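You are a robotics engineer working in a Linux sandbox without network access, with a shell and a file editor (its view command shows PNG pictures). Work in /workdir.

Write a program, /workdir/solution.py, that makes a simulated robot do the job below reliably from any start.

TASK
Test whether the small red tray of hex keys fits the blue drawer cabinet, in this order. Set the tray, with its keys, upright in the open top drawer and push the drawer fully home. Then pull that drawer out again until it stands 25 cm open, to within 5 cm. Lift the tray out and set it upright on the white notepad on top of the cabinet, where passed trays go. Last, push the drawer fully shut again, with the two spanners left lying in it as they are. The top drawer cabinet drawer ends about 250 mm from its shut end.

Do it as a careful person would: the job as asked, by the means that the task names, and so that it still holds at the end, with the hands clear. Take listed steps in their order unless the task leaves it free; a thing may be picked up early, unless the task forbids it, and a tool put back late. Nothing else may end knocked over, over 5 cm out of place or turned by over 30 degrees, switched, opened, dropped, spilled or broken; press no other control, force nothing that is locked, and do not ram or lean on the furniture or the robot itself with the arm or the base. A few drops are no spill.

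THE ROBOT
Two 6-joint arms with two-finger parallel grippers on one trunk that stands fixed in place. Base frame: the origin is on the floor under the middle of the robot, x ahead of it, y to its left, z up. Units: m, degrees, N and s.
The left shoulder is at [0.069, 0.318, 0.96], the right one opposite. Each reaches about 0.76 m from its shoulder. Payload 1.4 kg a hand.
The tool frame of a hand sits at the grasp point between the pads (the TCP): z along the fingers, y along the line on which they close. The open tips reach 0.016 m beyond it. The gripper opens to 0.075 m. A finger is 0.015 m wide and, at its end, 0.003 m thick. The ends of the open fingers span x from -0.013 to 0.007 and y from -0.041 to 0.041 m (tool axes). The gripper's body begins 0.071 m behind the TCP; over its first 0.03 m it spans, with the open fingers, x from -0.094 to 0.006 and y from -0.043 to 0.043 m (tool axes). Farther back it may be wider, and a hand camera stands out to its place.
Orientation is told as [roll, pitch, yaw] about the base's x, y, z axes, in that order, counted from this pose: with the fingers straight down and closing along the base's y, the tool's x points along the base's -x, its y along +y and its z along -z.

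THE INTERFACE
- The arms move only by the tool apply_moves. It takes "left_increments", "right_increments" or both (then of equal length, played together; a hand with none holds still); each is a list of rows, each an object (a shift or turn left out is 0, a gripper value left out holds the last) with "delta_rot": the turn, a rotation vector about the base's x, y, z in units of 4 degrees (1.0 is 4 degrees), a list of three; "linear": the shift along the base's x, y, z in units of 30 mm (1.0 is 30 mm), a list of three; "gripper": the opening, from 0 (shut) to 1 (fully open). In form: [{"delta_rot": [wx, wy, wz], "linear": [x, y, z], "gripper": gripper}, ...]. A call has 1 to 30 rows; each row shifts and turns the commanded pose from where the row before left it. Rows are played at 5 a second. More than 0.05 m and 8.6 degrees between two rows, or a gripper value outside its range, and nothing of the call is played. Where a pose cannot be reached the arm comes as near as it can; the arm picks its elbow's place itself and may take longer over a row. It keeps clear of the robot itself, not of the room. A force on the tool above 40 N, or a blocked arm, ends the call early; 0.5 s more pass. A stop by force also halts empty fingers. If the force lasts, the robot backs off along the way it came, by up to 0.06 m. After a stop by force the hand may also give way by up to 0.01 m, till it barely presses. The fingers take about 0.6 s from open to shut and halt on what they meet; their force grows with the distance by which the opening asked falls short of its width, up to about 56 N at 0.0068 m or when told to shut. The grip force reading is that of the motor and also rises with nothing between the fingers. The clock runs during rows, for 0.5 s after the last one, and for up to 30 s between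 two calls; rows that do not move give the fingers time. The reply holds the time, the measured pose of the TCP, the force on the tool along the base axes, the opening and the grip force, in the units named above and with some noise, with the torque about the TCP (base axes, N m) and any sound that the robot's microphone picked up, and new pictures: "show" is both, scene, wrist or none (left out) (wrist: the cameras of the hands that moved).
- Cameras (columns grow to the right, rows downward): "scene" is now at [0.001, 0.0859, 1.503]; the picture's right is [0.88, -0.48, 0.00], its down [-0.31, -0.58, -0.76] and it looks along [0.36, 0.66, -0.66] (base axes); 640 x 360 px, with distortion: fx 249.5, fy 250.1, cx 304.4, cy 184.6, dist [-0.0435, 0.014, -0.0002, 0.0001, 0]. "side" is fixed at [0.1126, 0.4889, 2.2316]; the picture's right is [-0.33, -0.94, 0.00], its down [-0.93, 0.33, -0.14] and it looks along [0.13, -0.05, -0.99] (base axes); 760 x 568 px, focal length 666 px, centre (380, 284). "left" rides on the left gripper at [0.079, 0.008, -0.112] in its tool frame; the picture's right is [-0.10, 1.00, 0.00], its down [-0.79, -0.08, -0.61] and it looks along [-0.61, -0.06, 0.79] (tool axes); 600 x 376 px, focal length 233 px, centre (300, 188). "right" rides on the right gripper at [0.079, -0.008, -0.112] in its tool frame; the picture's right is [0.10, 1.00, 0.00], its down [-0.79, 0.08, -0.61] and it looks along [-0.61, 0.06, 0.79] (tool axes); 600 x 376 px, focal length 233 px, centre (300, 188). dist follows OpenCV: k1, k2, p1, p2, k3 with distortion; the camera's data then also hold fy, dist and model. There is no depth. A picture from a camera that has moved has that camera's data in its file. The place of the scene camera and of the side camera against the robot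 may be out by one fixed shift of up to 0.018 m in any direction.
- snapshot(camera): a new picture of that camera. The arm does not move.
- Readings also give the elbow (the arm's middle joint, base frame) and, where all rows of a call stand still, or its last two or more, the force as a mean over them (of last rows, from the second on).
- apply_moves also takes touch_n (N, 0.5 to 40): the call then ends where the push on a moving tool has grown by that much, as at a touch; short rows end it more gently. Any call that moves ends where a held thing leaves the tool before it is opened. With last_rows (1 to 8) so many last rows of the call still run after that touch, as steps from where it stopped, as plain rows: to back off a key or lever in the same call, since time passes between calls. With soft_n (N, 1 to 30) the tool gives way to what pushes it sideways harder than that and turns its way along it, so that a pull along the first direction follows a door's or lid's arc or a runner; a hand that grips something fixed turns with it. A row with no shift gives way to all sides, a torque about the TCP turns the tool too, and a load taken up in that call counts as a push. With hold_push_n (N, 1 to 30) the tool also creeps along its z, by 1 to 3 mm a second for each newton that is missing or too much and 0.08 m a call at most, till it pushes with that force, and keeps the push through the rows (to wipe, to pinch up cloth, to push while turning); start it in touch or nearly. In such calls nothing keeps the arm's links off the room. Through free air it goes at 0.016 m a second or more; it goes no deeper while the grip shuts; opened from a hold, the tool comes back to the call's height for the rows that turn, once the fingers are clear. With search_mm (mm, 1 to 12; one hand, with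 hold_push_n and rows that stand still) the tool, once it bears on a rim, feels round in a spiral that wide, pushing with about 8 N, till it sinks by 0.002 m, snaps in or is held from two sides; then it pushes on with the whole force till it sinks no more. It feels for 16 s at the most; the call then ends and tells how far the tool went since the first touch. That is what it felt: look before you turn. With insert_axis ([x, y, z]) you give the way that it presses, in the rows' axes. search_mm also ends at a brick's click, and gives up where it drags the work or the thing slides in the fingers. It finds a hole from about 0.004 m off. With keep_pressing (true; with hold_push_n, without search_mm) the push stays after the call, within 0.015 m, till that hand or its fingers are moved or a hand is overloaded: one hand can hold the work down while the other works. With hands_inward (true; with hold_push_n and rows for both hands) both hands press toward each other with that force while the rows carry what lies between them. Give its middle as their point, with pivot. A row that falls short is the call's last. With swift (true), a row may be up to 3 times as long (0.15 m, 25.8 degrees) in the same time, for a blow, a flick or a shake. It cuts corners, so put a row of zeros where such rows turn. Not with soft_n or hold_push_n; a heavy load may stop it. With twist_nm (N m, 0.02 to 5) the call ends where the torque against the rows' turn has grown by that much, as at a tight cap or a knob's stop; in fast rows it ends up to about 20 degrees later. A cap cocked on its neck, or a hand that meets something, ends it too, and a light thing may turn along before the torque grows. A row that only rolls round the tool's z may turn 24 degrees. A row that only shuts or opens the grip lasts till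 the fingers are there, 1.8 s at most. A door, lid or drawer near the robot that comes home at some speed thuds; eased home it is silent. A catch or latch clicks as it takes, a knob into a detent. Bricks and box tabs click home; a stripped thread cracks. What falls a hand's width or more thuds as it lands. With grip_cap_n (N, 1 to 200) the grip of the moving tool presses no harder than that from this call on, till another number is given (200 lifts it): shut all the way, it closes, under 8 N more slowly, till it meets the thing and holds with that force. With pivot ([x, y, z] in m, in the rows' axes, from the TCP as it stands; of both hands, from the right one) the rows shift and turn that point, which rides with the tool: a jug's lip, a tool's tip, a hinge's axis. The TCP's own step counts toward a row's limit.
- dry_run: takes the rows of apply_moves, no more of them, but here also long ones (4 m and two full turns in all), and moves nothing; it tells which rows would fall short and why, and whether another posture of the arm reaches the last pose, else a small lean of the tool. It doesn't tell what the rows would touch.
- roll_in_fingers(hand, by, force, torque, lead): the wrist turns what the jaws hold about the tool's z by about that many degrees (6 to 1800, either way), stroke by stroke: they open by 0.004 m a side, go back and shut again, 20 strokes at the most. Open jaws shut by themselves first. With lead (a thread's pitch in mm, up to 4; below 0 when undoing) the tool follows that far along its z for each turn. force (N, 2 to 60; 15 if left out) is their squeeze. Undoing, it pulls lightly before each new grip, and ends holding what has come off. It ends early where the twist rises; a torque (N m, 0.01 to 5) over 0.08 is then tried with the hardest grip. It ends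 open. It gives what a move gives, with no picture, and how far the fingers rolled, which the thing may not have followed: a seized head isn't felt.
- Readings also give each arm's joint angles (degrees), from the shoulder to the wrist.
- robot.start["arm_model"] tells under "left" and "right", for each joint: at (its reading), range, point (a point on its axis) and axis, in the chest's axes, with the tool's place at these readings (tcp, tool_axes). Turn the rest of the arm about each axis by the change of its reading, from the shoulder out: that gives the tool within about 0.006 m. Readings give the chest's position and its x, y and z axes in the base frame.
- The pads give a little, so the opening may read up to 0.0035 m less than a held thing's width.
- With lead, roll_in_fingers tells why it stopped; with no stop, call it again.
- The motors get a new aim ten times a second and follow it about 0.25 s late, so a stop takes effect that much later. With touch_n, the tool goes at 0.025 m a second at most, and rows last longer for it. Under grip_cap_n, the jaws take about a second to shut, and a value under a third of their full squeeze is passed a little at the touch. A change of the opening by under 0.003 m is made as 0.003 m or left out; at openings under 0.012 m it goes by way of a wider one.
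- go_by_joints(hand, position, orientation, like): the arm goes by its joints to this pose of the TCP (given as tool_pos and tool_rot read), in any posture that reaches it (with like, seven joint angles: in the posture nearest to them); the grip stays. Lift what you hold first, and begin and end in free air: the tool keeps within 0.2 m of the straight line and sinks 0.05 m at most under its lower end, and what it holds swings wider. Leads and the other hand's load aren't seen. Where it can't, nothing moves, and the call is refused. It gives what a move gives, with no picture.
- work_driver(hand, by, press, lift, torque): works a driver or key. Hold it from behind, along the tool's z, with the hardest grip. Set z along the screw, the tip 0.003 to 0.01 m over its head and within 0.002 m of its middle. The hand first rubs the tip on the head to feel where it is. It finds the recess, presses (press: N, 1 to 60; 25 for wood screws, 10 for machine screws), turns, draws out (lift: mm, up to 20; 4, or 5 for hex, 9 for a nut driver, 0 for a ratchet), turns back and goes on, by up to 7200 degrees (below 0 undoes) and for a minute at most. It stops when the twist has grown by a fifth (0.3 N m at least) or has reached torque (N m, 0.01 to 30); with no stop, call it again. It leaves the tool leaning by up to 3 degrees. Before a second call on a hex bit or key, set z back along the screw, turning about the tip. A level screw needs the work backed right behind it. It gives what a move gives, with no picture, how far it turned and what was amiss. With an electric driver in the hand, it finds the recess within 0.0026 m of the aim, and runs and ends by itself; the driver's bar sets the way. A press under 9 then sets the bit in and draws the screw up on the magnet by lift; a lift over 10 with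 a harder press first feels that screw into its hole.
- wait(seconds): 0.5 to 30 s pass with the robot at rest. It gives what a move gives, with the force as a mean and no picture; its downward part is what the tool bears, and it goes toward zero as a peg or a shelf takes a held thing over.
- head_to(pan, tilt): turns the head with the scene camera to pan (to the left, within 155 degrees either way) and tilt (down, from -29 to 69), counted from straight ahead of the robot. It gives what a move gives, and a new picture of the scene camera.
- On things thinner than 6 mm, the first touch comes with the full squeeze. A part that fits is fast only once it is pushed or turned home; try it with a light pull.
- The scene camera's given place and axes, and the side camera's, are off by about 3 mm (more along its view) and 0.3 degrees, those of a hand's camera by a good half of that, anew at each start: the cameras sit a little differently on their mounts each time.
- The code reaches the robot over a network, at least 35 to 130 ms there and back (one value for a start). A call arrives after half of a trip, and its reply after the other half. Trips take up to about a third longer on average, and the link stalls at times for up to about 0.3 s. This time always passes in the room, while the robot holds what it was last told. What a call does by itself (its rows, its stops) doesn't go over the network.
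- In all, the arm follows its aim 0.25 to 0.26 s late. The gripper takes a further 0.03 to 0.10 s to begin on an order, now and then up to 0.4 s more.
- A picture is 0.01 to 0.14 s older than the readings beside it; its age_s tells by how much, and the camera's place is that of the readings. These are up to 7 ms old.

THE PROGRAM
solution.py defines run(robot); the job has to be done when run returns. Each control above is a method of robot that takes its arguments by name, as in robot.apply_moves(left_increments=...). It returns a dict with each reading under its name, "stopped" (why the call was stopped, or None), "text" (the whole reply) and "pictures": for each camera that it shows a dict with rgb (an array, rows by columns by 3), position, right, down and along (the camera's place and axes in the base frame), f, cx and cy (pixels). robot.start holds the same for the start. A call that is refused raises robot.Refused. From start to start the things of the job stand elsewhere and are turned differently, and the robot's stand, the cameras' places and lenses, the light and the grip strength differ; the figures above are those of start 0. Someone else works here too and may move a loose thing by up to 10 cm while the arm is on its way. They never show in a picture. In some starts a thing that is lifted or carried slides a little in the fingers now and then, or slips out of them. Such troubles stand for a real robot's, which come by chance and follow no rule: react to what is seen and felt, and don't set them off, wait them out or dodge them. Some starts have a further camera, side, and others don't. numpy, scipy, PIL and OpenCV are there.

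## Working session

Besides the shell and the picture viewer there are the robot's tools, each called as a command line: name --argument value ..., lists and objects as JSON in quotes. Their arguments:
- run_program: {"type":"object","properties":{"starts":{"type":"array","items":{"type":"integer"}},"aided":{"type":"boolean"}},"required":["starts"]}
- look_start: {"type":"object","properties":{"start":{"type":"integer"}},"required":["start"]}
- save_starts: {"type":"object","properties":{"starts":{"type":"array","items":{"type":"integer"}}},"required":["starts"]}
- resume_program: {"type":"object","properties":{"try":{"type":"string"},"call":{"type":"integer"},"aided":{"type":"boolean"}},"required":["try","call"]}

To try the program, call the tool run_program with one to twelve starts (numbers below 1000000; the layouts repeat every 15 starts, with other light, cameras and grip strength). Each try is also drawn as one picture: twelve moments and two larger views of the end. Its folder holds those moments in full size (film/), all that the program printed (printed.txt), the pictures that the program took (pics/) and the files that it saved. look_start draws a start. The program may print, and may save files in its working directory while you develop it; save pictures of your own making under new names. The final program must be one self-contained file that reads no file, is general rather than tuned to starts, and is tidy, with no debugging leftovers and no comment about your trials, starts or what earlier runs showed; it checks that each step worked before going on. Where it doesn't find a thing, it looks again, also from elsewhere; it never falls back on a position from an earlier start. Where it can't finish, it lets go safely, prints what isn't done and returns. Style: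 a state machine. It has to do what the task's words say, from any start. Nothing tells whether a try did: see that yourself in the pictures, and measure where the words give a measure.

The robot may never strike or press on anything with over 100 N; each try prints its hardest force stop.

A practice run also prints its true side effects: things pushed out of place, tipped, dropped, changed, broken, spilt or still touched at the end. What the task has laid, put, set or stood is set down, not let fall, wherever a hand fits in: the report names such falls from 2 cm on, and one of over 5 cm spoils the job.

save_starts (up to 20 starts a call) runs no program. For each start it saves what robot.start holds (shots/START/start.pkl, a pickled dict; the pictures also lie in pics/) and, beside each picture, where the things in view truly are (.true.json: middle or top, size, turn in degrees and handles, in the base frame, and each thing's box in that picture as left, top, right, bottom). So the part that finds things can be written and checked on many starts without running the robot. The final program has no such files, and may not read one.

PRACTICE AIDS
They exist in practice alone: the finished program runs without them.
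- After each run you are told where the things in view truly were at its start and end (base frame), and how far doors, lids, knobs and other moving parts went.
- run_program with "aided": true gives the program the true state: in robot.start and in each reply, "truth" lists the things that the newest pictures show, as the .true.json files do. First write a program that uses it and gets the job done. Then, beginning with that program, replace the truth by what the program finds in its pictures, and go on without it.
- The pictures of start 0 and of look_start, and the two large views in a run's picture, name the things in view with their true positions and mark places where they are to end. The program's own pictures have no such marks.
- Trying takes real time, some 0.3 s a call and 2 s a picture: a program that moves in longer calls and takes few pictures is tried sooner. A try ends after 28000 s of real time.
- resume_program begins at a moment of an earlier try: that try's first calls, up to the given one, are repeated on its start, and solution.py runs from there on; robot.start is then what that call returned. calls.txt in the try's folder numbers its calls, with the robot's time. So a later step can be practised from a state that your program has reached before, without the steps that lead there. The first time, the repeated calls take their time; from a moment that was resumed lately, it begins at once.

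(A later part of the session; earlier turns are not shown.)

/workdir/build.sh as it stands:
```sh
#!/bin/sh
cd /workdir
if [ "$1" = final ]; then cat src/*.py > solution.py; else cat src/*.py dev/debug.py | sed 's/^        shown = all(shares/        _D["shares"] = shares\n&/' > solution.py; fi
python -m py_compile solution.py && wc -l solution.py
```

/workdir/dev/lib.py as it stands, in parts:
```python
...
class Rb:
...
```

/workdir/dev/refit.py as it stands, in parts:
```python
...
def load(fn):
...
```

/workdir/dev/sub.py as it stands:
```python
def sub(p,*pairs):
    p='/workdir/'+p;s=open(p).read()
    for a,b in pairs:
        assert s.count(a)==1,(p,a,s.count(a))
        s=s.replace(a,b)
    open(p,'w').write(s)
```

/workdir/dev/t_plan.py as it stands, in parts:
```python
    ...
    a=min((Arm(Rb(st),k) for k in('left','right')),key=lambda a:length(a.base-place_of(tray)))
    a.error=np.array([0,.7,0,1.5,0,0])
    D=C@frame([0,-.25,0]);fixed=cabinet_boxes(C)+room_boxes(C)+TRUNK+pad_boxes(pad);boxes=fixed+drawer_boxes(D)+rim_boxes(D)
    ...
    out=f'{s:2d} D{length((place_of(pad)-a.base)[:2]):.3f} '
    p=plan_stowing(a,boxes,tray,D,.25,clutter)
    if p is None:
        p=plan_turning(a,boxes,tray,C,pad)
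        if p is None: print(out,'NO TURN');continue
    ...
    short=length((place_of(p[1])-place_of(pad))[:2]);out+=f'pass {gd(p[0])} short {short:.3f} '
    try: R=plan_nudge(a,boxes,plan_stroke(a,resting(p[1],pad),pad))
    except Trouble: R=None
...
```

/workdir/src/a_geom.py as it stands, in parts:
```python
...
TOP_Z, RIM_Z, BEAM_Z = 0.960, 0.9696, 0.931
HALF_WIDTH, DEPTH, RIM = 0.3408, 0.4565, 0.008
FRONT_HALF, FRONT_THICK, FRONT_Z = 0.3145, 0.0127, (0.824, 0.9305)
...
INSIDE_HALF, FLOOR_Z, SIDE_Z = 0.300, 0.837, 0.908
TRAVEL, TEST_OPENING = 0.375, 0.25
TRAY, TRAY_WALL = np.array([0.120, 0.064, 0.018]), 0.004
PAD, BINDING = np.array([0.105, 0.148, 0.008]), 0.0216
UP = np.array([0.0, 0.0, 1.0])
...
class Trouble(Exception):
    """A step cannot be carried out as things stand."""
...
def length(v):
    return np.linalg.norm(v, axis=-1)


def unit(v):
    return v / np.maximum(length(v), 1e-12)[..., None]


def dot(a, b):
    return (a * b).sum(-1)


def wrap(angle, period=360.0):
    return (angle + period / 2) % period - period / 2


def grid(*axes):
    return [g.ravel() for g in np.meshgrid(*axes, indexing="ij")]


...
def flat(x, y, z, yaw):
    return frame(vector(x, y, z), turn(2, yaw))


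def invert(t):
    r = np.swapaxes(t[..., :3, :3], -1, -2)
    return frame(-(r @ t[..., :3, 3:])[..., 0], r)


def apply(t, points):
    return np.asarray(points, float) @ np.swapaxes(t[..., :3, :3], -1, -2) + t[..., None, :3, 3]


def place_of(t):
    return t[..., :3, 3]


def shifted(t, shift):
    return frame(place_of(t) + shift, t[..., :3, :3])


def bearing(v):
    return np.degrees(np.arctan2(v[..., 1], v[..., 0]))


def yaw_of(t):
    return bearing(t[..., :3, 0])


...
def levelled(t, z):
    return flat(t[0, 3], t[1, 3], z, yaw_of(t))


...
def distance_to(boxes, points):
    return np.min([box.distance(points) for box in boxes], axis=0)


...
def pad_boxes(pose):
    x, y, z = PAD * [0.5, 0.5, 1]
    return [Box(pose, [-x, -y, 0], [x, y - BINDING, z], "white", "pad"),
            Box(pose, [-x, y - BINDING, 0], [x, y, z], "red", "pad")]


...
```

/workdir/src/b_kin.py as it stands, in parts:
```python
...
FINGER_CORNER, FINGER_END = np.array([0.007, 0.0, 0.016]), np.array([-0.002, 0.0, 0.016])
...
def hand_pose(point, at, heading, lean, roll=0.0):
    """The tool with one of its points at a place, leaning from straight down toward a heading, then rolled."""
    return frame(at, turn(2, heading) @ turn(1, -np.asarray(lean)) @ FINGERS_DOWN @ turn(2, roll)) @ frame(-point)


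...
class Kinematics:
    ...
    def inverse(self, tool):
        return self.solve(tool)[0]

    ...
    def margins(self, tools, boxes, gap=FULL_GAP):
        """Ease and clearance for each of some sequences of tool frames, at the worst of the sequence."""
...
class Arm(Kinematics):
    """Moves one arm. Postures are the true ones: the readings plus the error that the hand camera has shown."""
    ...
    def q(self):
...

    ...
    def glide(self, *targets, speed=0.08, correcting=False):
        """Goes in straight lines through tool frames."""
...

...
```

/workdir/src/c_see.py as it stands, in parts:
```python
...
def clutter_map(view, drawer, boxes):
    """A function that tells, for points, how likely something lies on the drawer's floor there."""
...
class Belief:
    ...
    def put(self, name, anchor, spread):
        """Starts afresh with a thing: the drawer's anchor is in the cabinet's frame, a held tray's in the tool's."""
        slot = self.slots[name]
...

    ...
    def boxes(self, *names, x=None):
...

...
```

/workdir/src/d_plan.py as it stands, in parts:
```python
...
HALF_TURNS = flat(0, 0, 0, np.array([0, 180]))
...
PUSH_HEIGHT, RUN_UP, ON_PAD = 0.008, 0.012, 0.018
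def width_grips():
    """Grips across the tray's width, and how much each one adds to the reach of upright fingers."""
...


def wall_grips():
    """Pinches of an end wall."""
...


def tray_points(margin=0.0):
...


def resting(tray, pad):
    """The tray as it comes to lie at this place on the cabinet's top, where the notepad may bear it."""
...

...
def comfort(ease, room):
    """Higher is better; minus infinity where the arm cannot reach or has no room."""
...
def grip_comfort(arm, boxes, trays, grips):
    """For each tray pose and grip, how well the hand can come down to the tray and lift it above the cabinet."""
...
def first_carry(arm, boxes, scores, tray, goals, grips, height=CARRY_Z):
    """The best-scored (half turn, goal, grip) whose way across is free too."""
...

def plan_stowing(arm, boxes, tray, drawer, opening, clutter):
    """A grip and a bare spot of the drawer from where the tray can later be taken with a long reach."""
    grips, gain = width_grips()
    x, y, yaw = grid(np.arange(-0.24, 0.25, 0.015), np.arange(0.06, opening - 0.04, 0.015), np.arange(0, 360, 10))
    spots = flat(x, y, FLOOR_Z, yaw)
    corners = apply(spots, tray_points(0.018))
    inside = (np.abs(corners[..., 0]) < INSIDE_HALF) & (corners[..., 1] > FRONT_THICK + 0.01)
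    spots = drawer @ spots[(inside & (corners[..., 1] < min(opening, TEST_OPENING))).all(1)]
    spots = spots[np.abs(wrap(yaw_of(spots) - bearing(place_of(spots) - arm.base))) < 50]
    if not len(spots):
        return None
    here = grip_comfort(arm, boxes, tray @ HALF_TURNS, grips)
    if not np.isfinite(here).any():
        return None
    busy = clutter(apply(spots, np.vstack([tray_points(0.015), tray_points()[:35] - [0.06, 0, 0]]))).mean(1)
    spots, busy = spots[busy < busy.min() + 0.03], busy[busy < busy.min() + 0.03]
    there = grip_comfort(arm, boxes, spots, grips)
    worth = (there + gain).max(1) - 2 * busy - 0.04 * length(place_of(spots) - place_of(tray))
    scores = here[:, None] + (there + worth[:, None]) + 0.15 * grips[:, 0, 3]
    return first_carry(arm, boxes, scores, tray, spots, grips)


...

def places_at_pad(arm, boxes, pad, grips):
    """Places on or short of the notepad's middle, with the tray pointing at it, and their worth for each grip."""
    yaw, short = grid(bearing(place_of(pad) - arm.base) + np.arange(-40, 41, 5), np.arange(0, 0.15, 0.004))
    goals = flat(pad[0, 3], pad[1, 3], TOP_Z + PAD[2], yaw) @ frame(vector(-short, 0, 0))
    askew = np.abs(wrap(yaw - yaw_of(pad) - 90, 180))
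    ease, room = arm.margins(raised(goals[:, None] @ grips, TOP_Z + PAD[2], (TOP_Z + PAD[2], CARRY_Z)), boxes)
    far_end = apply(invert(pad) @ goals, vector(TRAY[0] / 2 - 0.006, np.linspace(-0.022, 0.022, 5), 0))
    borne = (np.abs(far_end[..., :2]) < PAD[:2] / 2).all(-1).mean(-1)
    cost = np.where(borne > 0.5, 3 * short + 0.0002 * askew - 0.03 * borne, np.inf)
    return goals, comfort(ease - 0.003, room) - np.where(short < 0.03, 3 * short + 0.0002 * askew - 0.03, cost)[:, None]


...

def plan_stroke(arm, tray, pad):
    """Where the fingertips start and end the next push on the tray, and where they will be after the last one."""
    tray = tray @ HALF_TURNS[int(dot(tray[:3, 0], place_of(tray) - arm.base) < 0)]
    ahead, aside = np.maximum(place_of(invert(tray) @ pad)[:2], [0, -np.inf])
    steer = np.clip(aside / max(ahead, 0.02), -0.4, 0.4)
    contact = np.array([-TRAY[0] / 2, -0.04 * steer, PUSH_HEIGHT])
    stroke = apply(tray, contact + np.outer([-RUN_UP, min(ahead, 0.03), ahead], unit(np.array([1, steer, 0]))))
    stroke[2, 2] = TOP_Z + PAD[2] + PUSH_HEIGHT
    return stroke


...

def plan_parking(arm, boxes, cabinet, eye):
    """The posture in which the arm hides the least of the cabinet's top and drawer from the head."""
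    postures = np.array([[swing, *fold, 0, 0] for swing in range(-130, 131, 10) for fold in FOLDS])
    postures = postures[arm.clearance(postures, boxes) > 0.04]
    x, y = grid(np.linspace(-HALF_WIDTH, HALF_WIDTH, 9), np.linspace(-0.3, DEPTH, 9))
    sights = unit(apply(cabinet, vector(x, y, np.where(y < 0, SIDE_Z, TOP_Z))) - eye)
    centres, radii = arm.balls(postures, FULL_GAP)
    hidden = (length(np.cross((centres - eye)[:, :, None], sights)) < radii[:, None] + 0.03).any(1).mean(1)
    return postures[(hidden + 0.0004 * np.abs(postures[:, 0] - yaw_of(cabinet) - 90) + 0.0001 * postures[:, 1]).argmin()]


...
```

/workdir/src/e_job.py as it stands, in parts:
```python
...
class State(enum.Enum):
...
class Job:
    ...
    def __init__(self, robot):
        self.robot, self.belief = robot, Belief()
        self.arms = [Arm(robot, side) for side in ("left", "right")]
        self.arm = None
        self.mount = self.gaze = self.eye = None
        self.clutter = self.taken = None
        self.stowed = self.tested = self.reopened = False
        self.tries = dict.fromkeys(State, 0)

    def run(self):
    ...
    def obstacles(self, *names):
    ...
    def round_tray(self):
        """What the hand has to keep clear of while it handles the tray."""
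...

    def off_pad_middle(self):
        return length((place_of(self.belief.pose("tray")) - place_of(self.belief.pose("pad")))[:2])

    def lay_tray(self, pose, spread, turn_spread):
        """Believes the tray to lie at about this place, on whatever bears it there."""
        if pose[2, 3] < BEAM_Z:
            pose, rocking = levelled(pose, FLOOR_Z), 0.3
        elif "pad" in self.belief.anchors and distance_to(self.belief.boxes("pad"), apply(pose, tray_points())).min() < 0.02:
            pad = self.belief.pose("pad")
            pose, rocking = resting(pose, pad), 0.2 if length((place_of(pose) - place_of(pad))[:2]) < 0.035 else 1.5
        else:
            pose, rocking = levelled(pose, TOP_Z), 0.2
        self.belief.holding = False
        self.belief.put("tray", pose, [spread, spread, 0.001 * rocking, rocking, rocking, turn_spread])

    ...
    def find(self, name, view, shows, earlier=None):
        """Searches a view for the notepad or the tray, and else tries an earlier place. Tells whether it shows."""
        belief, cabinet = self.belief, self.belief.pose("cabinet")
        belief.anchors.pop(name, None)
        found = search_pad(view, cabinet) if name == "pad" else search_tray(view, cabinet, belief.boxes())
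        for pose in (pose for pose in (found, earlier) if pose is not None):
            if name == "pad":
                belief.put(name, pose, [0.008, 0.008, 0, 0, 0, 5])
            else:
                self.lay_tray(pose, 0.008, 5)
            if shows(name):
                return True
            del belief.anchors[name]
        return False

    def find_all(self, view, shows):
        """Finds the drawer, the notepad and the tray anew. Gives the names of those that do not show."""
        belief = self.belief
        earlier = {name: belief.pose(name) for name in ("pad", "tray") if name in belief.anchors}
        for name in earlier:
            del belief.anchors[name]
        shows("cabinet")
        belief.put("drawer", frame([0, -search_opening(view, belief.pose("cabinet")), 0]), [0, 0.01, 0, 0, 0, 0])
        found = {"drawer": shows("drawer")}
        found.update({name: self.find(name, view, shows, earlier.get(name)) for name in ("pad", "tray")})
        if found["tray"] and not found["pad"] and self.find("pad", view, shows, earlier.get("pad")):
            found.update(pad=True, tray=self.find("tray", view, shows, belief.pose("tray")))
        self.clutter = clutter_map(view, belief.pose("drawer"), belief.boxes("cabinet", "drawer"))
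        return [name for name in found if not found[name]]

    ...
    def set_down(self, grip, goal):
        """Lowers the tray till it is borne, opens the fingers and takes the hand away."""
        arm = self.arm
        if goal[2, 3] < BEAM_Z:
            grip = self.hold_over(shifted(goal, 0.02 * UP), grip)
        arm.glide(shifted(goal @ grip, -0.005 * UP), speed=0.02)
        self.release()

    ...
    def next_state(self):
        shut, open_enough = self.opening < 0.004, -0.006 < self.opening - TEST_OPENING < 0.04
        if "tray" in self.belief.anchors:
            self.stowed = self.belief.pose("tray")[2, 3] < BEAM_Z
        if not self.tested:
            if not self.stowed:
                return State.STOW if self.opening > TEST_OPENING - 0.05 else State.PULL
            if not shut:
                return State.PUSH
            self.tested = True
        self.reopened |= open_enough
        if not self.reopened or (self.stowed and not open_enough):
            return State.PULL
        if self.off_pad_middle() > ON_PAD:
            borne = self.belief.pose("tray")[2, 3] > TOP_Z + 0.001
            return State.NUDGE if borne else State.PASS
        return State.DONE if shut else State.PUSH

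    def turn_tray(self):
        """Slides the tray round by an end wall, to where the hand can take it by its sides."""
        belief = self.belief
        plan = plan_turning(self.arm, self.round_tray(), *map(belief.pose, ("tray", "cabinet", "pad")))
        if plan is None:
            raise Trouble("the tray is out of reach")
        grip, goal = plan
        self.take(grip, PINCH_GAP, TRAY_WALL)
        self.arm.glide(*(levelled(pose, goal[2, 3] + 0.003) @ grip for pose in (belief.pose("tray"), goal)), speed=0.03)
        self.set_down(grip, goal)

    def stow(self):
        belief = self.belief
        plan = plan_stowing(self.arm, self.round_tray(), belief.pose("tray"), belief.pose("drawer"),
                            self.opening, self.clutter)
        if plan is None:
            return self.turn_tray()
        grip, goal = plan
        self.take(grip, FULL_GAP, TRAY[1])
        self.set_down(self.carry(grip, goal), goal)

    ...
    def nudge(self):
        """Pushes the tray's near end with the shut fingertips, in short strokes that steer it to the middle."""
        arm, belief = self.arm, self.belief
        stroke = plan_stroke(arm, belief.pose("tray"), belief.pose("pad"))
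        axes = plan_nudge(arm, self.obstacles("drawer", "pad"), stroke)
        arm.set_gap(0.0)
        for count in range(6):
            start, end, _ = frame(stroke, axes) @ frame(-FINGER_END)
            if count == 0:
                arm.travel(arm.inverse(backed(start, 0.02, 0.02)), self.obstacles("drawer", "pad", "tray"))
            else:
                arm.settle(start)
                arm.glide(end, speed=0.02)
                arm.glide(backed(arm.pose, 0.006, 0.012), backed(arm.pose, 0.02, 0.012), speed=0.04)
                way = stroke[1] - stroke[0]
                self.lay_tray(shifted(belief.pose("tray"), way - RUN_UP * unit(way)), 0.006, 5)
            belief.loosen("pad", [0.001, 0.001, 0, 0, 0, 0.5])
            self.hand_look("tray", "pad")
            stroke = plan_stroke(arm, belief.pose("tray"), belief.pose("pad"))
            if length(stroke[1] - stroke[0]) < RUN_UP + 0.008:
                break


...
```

```bash
cd /workdir && python - <<'EOF'
exec(open('dev/sub.py').read())
s=open('src/d_plan.py').read()
a=s.index("def plan_stowing("); b=s.index("def places_at_pad")
s=s[:a]+'''def within_drawer(trays, drawer):
    """Whether trays lie in the part of the drawer that stands out, with room for the fingers round them."""
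    x, y, _ = np.moveaxis(apply(invert(drawer) @ trays, tray_points(0.018)), -1, 0)
    return ((np.abs(x) < INSIDE_HALF) & (y > FRONT_THICK + 0.01) & (y < TEST_OPENING)).all(1)


def on_bare_top(trays, cabinet, pad):
    x, y, _ = np.moveaxis(apply(invert(cabinet) @ trays, tray_points(0.012)), -1, 0)
    apart = distance_to(pad_boxes(pad), apply(trays, tray_points()))
    return ((np.abs(x) < HALF_WIDTH - RIM) & (y > 0) & (y < DEPTH) & (apart > 0.015)).all(1)


def plan_stowing(arm, boxes, tray, drawer, clutter):
    """A grip and a bare spot of the drawer from where the tray can later be taken with a long reach."""
    grips, gain = width_grips()
    x, y, yaw = grid(np.arange(-0.24, 0.25, 0.015), np.arange(0.06, TEST_OPENING - 0.04, 0.015), np.arange(0, 360, 10))
    spots = drawer @ flat(x, y, FLOOR_Z, yaw)
    spots = spots[np.abs(wrap(yaw_of(spots) - bearing(place_of(spots) - arm.base))) < 50]
    spots = spots[within_drawer(spots, drawer)]
    here = grip_comfort(arm, boxes, tray @ HALF_TURNS, grips)
    if not np.isfinite(here).any():
        return None
    busy = clutter(apply(spots, np.vstack([tray_points(0.015), tray_points()[:35] - [0.06, 0, 0]]))).mean(1)
    spots, busy = spots[busy < busy.min() + 0.03], busy[busy < busy.min() + 0.03]
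    there = grip_comfort(arm, boxes, spots, grips)
    worth = (there + gain).max(1) - 2 * busy - 0.04 * length(place_of(spots) - place_of(tray))
    scores = here[:, None] + (there + worth[:, None]) + 0.15 * grips[:, 0, 3]
    return first_carry(arm, boxes, scores, tray, spots, grips)


def plan_turning(arm, boxes, tray, cost_of):
    """A pinch and a nearby place where the tray lies better for a grip across its width."""
    x, y, yaw = grid(np.arange(-0.1, 0.101, 0.02), np.arange(-0.1, 0.101, 0.02), np.arange(-75, 76, 15))
    z = TOP_Z if tray[2, 3] > BEAM_Z else FLOOR_Z
    goals = flat(tray[0, 3] + x, tray[1, 3] + y, z, yaw_of(tray) + yaw)
    effort = cost_of(goals) + 0.1 * np.hypot(x, y) + 0.0001 * np.abs(yaw)
    goals, effort = goals[np.isfinite(effort)], effort[np.isfinite(effort)]
    if not len(goals):
        return None
    goals, pinches = np.concatenate([goals, goals @ HALF_TURNS[1]]), wall_grips()
    grips, gain = width_grips()
    afterwards = (grip_comfort(arm, boxes, goals, grips) + gain * (z == FLOOR_Z)).reshape(2, len(effort), -1).max((0, 2))
    scores = grip_comfort(arm, boxes, tray @ HALF_TURNS, pinches)[:, None] + grip_comfort(arm, boxes, goals, pinches)
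    scores += np.tile(2 * afterwards - effort, 2)[:, None]
    scores[0, len(effort):] = scores[1, :len(effort)] = -np.inf
    return first_carry(arm, boxes, scores, tray, goals, pinches, tray[2, 3] + 0.003)


'''+s[b:]
a=s.index("def plan_stroke("); b=s.index("def plan_parking")
s=s[:a]+'''def way_to_pad(arm, tray, pad):
    """The tray's frame with x pointing away from the arm, and how far ahead and aside the notepad's middle is."""
    tray = tray @ HALF_TURNS[int(dot(tray[:3, 0], place_of(tray) - arm.base) < 0)]
    return (tray, *place_of(invert(tray) @ pad)[:2])


def plan_stroke(arm, tray, pad, short):
    """Where the fingertips start and end the next push on the tray, and where they will be after the last one."""
    tray, ahead, aside = way_to_pad(arm, tray, pad)
    steer, left = np.clip(aside / max(ahead, 0.02), -0.4, 0.4), max(ahead - short, 0)
    contact = np.array([-TRAY[0] / 2, -0.04 * steer, PUSH_HEIGHT])
    stroke = apply(tray, contact + np.outer([-RUN_UP, min(left, 0.03), left], unit(np.array([1, steer, 0]))))
    stroke[2, 2] = TOP_Z + PAD[2] + PUSH_HEIGHT
    return stroke


def plan_nudge(arm, boxes, tray, pad):
    """The turn of the shut hand that pushes the tray best, and how far short of the notepad's middle it must stop."""
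    aside, lean, roll = (values[:, None] for values in grid((-15, 0, 15), (45, 52, 58, 63), (-90, 90)))
    for short in np.arange(0, 0.05, 0.005):
        stroke = plan_stroke(arm, tray, pad, short)
        tools = hand_pose(FINGER_END, stroke, bearing(stroke[1] - stroke[0]) + aside, lean, roll)
        turning = np.abs(arm.inverse(tools[:, 0])[:, 5] - arm.q[5])
        scores = comfort(*arm.margins(tools, boxes, 0.0)) - 0.0005 * np.abs(aside[:, 0]) - 0.0001 * turning
        if np.isfinite(scores.max()):
            return tools[scores.argmax(), 0, :3, :3], short
    raise Trouble("the notepad is out of reach")


'''+s[b:]
open('src/d_plan.py','w').write(s)
sub('src/e_job.py',
('''    def off_pad_middle(self):
        return length((place_of(self.belief.pose("tray")) - place_of(self.belief.pose("pad")))[:2])
''','''    def tray_on_pad(self):
        """Whether the tray stands on the notepad, as near to its middle as the arm can bring it."""
        off = place_of(invert(self.belief.pose("pad")) @ self.belief.pose("tray"))
        return off[2] > 0 and length(off[:2]) < ON_PAD + self.short and (np.abs(off[:2]) < PAD[:2] / 2 - 0.015).all()
'''),
('''    def lay_tray(self, pose, spread, turn_spread):
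        """Believes the tray to lie at about this place, on whatever bears it there."""
''','''    def lay_tray(self, pose, spread, turn_spread, askew=False):
        """Believes the tray to lie at about this place, on whatever bears it there, or askew on something unknown."""
'''),
('''        self.belief.holding = False
''','''        if askew:
            pose, rocking = shifted(pose, 0.005 * UP), 5.0
        self.belief.holding = False
'''),
('''        for pose in (pose for pose in (found, earlier) if pose is not None):
            if name == "pad":
                belief.put(name, pose, [0.008, 0.008, 0, 0, 0, 5])
            else:
                self.lay_tray(pose, 0.008, 5)
''','''        for pose, askew in ((found, False), (earlier, False), (found if name == "tray" else None, True)):
            if pose is None:
                continue
            if name == "pad":
                belief.put(name, pose, [0.008, 0.008, 0, 0, 0, 5])
            else:
                self.lay_tray(pose, 0.008, 5, askew)
'''),
('''        self.clutter = clutter_map(view, belief.pose("drawer"), belief.boxes("cabinet", "drawer"))
''','''        if self.clutter is None and found["drawer"] and self.opening > TEST_OPENING - 0.05:
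            self.clutter = clutter_map(view, belief.pose("drawer"), belief.boxes("cabinet", "drawer"))
'''),
("        self.stowed = self.tested = self.reopened = False\n","        self.stowed = self.tested = self.reopened = False\n        self.short = 0.0\n"),
('''        if self.off_pad_middle() > ON_PAD:
            borne = self.belief.pose("tray")[2, 3] > TOP_Z + 0.001
            return State.NUDGE if borne else State.PASS
''','''        if not self.tray_on_pad():
            tray, ahead, aside = way_to_pad(self.arm, self.belief.pose("tray"), self.belief.pose("pad"))
            return State.NUDGE if tray[2, 3] > TOP_Z + 0.002 and abs(aside) < 0.4 * ahead + 0.008 else State.PASS
'''),
('''        plan = plan_turning(self.arm, self.round_tray(), *map(belief.pose, ("tray", "cabinet", "pad")))
''','''
        def cost_of(goals):
            if self.stowed:
                busy = self.clutter(apply(goals, tray_points(0.015))).mean(1)
                return np.where(within_drawer(goals, belief.pose("drawer")), 2 * busy, np.inf)
            return np.where(on_bare_top(goals, belief.pose("cabinet"), belief.pose("pad")), 0, np.inf)

        plan = plan_turning(self.arm, self.round_tray(), belief.pose("tray"), cost_of)
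'''),
('''        self.arm.glide(*(levelled(pose, goal[2, 3] + 0.003) @ grip for pose in (belief.pose("tray"), goal)), speed=0.03)
        self.set_down(grip, goal)
''','''        z = belief.pose("tray")[2, 3] + 0.003
        self.arm.glide(levelled(belief.pose("tray"), z) @ grip, levelled(goal, z) @ grip, speed=0.03)
        self.set_down(grip, goal)
'''),
('''        if goal[2, 3] < BEAM_Z:
            grip = self.hold_over''','''        if self.belief.pose("tray")[2, 3] - goal[2, 3] > 0.06:
            grip = self.hold_over'''),
('''belief.pose("tray"), belief.pose("drawer"),
                            self.opening, self.clutter)''','''belief.pose("tray"), belief.pose("drawer"), self.clutter)'''),
('''        stroke = plan_stroke(arm, belief.pose("tray"), belief.pose("pad"))
        axes = plan_nudge(arm, self.obstacles("drawer", "pad"), stroke)
''','''        axes, self.short = plan_nudge(arm, self.obstacles("drawer", "pad"), belief.pose("tray"), belief.pose("pad"))
        stroke = plan_stroke(arm, belief.pose("tray"), belief.pose("pad"), self.short)
'''),
('''            stroke = plan_stroke(arm, belief.pose("tray"), belief.pose("pad"))
''','''            stroke = plan_stroke(arm, belief.pose("tray"), belief.pose("pad"), self.short)
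'''),
("return State.STOW if self.opening > TEST_OPENING - 0.05 else State.PULL","return State.STOW if self.opening > TEST_OPENING - 0.015 else State.PULL"),
)
s=open('dev/t_plan.py').read()
s=s.replace("plan_stowing(a,boxes,tray,D,.25,clutter)","plan_stowing(a,boxes,tray,D,clutter)").replace("plan_turning(a,boxes,tray,C,pad)","plan_turning(a,boxes,tray,lambda g:np.where(on_bare_top(g,C,pad),0,np.inf))")
s=s.replace("try: R=plan_nudge(a,boxes,plan_stroke(a,resting(p[1],pad),pad))","try: R,sh=plan_nudge(a,boxes,resting(p[1],pad),pad);out+=f'({sh:.3f}) '")
s=s.replace("    a.error=","    pad=shifted(pad,float(os.environ.get('FAR',0))*unit((place_of(pad)-a.base)*[1,1,0]))\n    a.error=")
open('dev/t_plan.py','w').write(s)
EOF
python dev/t_plan.py | tail -15 | cut -c1-190; for f in 0.03 0.05 0.07; do FAR=$f python dev/t_plan.py 3 6 7 9 14| tail -6 | head -5| sed 's/ TURN.*stow/ stow/'; done
```

```text
 0 D0.642 TURN (0.058 L43) [0.221 0.055 0.   ]->[ 0.221  0.083 45.   ] stow (0.000 L50) [  0.105  -0.085 150.   ] pass (0.000 L50) short 0.008 (0.000) nudge (0.002 L45) 0.9s
 1 D0.715 stow (0.000 L50) [  0.045  -0.085 -10.   ] pass (0.040 L50) short 0.044 (0.000) nudge (0.013 L52) 0.8s
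 2 D0.639 stow (0.000 L50) [  0.045  -0.085 -10.   ] pass (0.022 L50) short 0.000 (0.000) nudge (0.010 L45) 1.1s
 3 D0.760 stow (0.022 L50) [  0.045  -0.085 -10.   ] pass (0.040 L50) short 0.088 (0.000) nudge (0.013 L52) 0.8s
 4 D0.713 TURN (0.058 L43) [0.255 0.219 0.   ]->[  0.241   0.177 -15.   ] stow (0.000 L50) [  0.045  -0.085 -10.   ] pass (0.040 L50) short 0.040 (0.000) nudge (0.011 L45) 1.0s
 5 D0.724 stow (0.022 L50) [  0.045  -0.085 -10.   ] pass (0.040 L50) short 0.052 (0.000) nudge (0.014 L52) 0.7s
 6 D0.760 stow (0.022 L50) [  0.045  -0.085 -10.   ] pass (0.040 L50) short 0.088 (0.000) nudge (0.013 L52) 0.6s
 7 D0.723 TURN (0.058 L50) [0.255 0.109 0.   ]->[  0.241   0.095 -15.   ] stow (0.022 L50) [  0.045  -0.085 -10.   ] pass (0.040 L50) short 0.052 (0.000) nudge (0.013 L52) 0.8s
 8 D0.665 stow (0.000 L50) [  0.045  -0.085 -10.   ] pass (0.040 L50) short 0.000 (0.000) nudge (0.010 L45) 0.9s
 9 D0.763 TURN (0.058 L43) [0.255 0.163 0.   ]->[  0.235   0.143 -15.   ] stow (0.022 L50) [  0.045  -0.085 -10.   ] pass (0.040 L50) short 0.092 (0.000) nudge (0.015 L58) 0.8s
10 D0.651 stow (0.000 L50) [  0.045  -0.085 -10.   ] pass (0.040 L50) short 0.000 (0.000) nudge (0.011 L45) 0.9s
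11 D0.700 TURN (0.058 L43) [0.255 0.175 0.   ]->[0.255 0.147 0.   ] stow (0.022 L50) [  0.045  -0.085 -10.   ] pass (0.040 L50) short 0.028 (0.000) nudge (0.008 L45) 1.0s
12 D0.721 TURN (0.058 L50) [0.255 0.134 0.   ]->[  0.24    0.148 -15.   ] stow (0.000 L50) [  0.045  -0.085 -10.   ] pass (0.040 L50) short 0.048 (0.000) nudge (0.011 L52) 1.0s
14 D0.736 stow (0.022 L50) [  0.045  -0.085 -10.   ] pass (0.040 L50) short 0.064 (0.000) nudge (0.011 L52) 0.7s
maxrss MB 161.26953125
 3 D0.790 stow (0.022 L50) [  0.045  -0.085 -10.   ]  NO PASS
 6 D0.790 stow (0.022 L50) [  0.045  -0.085 -10.   ] pass (0.040 L50) short 0.120 (0.000) nudge (0.015 L58) 0.7s
 7 D0.753 stow (0.022 L50) [  0.045  -0.085 -10.   ] pass (0.040 L50) short 0.080 (0.000) nudge (0.014 L58) 0.6s
 9 D0.793 stow (0.022 L50) [  0.045  -0.085 -10.   ]  NO PASS
14 D0.766 stow (0.022 L50) [  0.045  -0.085 -10.   ] pass (0.040 L50) short 0.096 (0.000) nudge (0.012 L58) 0.8s
 3 D0.810 stow (0.022 L50) [  0.045  -0.085 -10.   ]  NO PASS
 6 D0.810 stow (0.022 L50) [  0.045  -0.085 -10.   ]  NO PASS
 7 D0.773 stow (0.022 L50) [  0.045  -0.085 -10.   ] pass (0.040 L50) short 0.100 (0.000) nudge (0.015 L63) 0.7s
 9 D0.813 stow (0.022 L50) [  0.045  -0.085 -10.   ]  NO PASS
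14 D0.786 stow (0.022 L50) [  0.045  -0.085 -10.   ] pass (0.040 L50) short 0.116 (0.000) nudge (0.012 L58) 0.6s
 3 D0.830 stow (0.022 L50) [  0.045  -0.085 -10.   ]  NO PASS
 6 D0.830 stow (0.022 L50) [  0.045  -0.085 -10.   ]  NO PASS
 7 D0.793 stow (0.022 L50) [  0.045  -0.085 -10.   ] pass (0.040 L50) short 0.120 (0.010) nudge (0.014 L58) 0.6s
 9 D0.833 stow (0.022 L50) [  0.045  -0.085 -10.   ]  NO PASS
14 D0.806 stow (0.022 L50) [  0.045  -0.085 -10.   ]  NO PASS
```

```bash
cd /workdir && python - <<'EOF'
exec(open('/workdir/dev/lib.py').read())
st=pickle.load(open('shots/1/start.pkl','rb'));a=Arm(Rb(st),'right');print(a.limits,a.base*1000,a.offset)
EOF
./build.sh
```

```text
[[-148.   -88.    19.8  -88.   -88.  -118. ]
 [ 173.   118.   175.    88.    88.   118. ]] [  59.8 -300.   960. ] 0.020000249998437514
1536 solution.py
```

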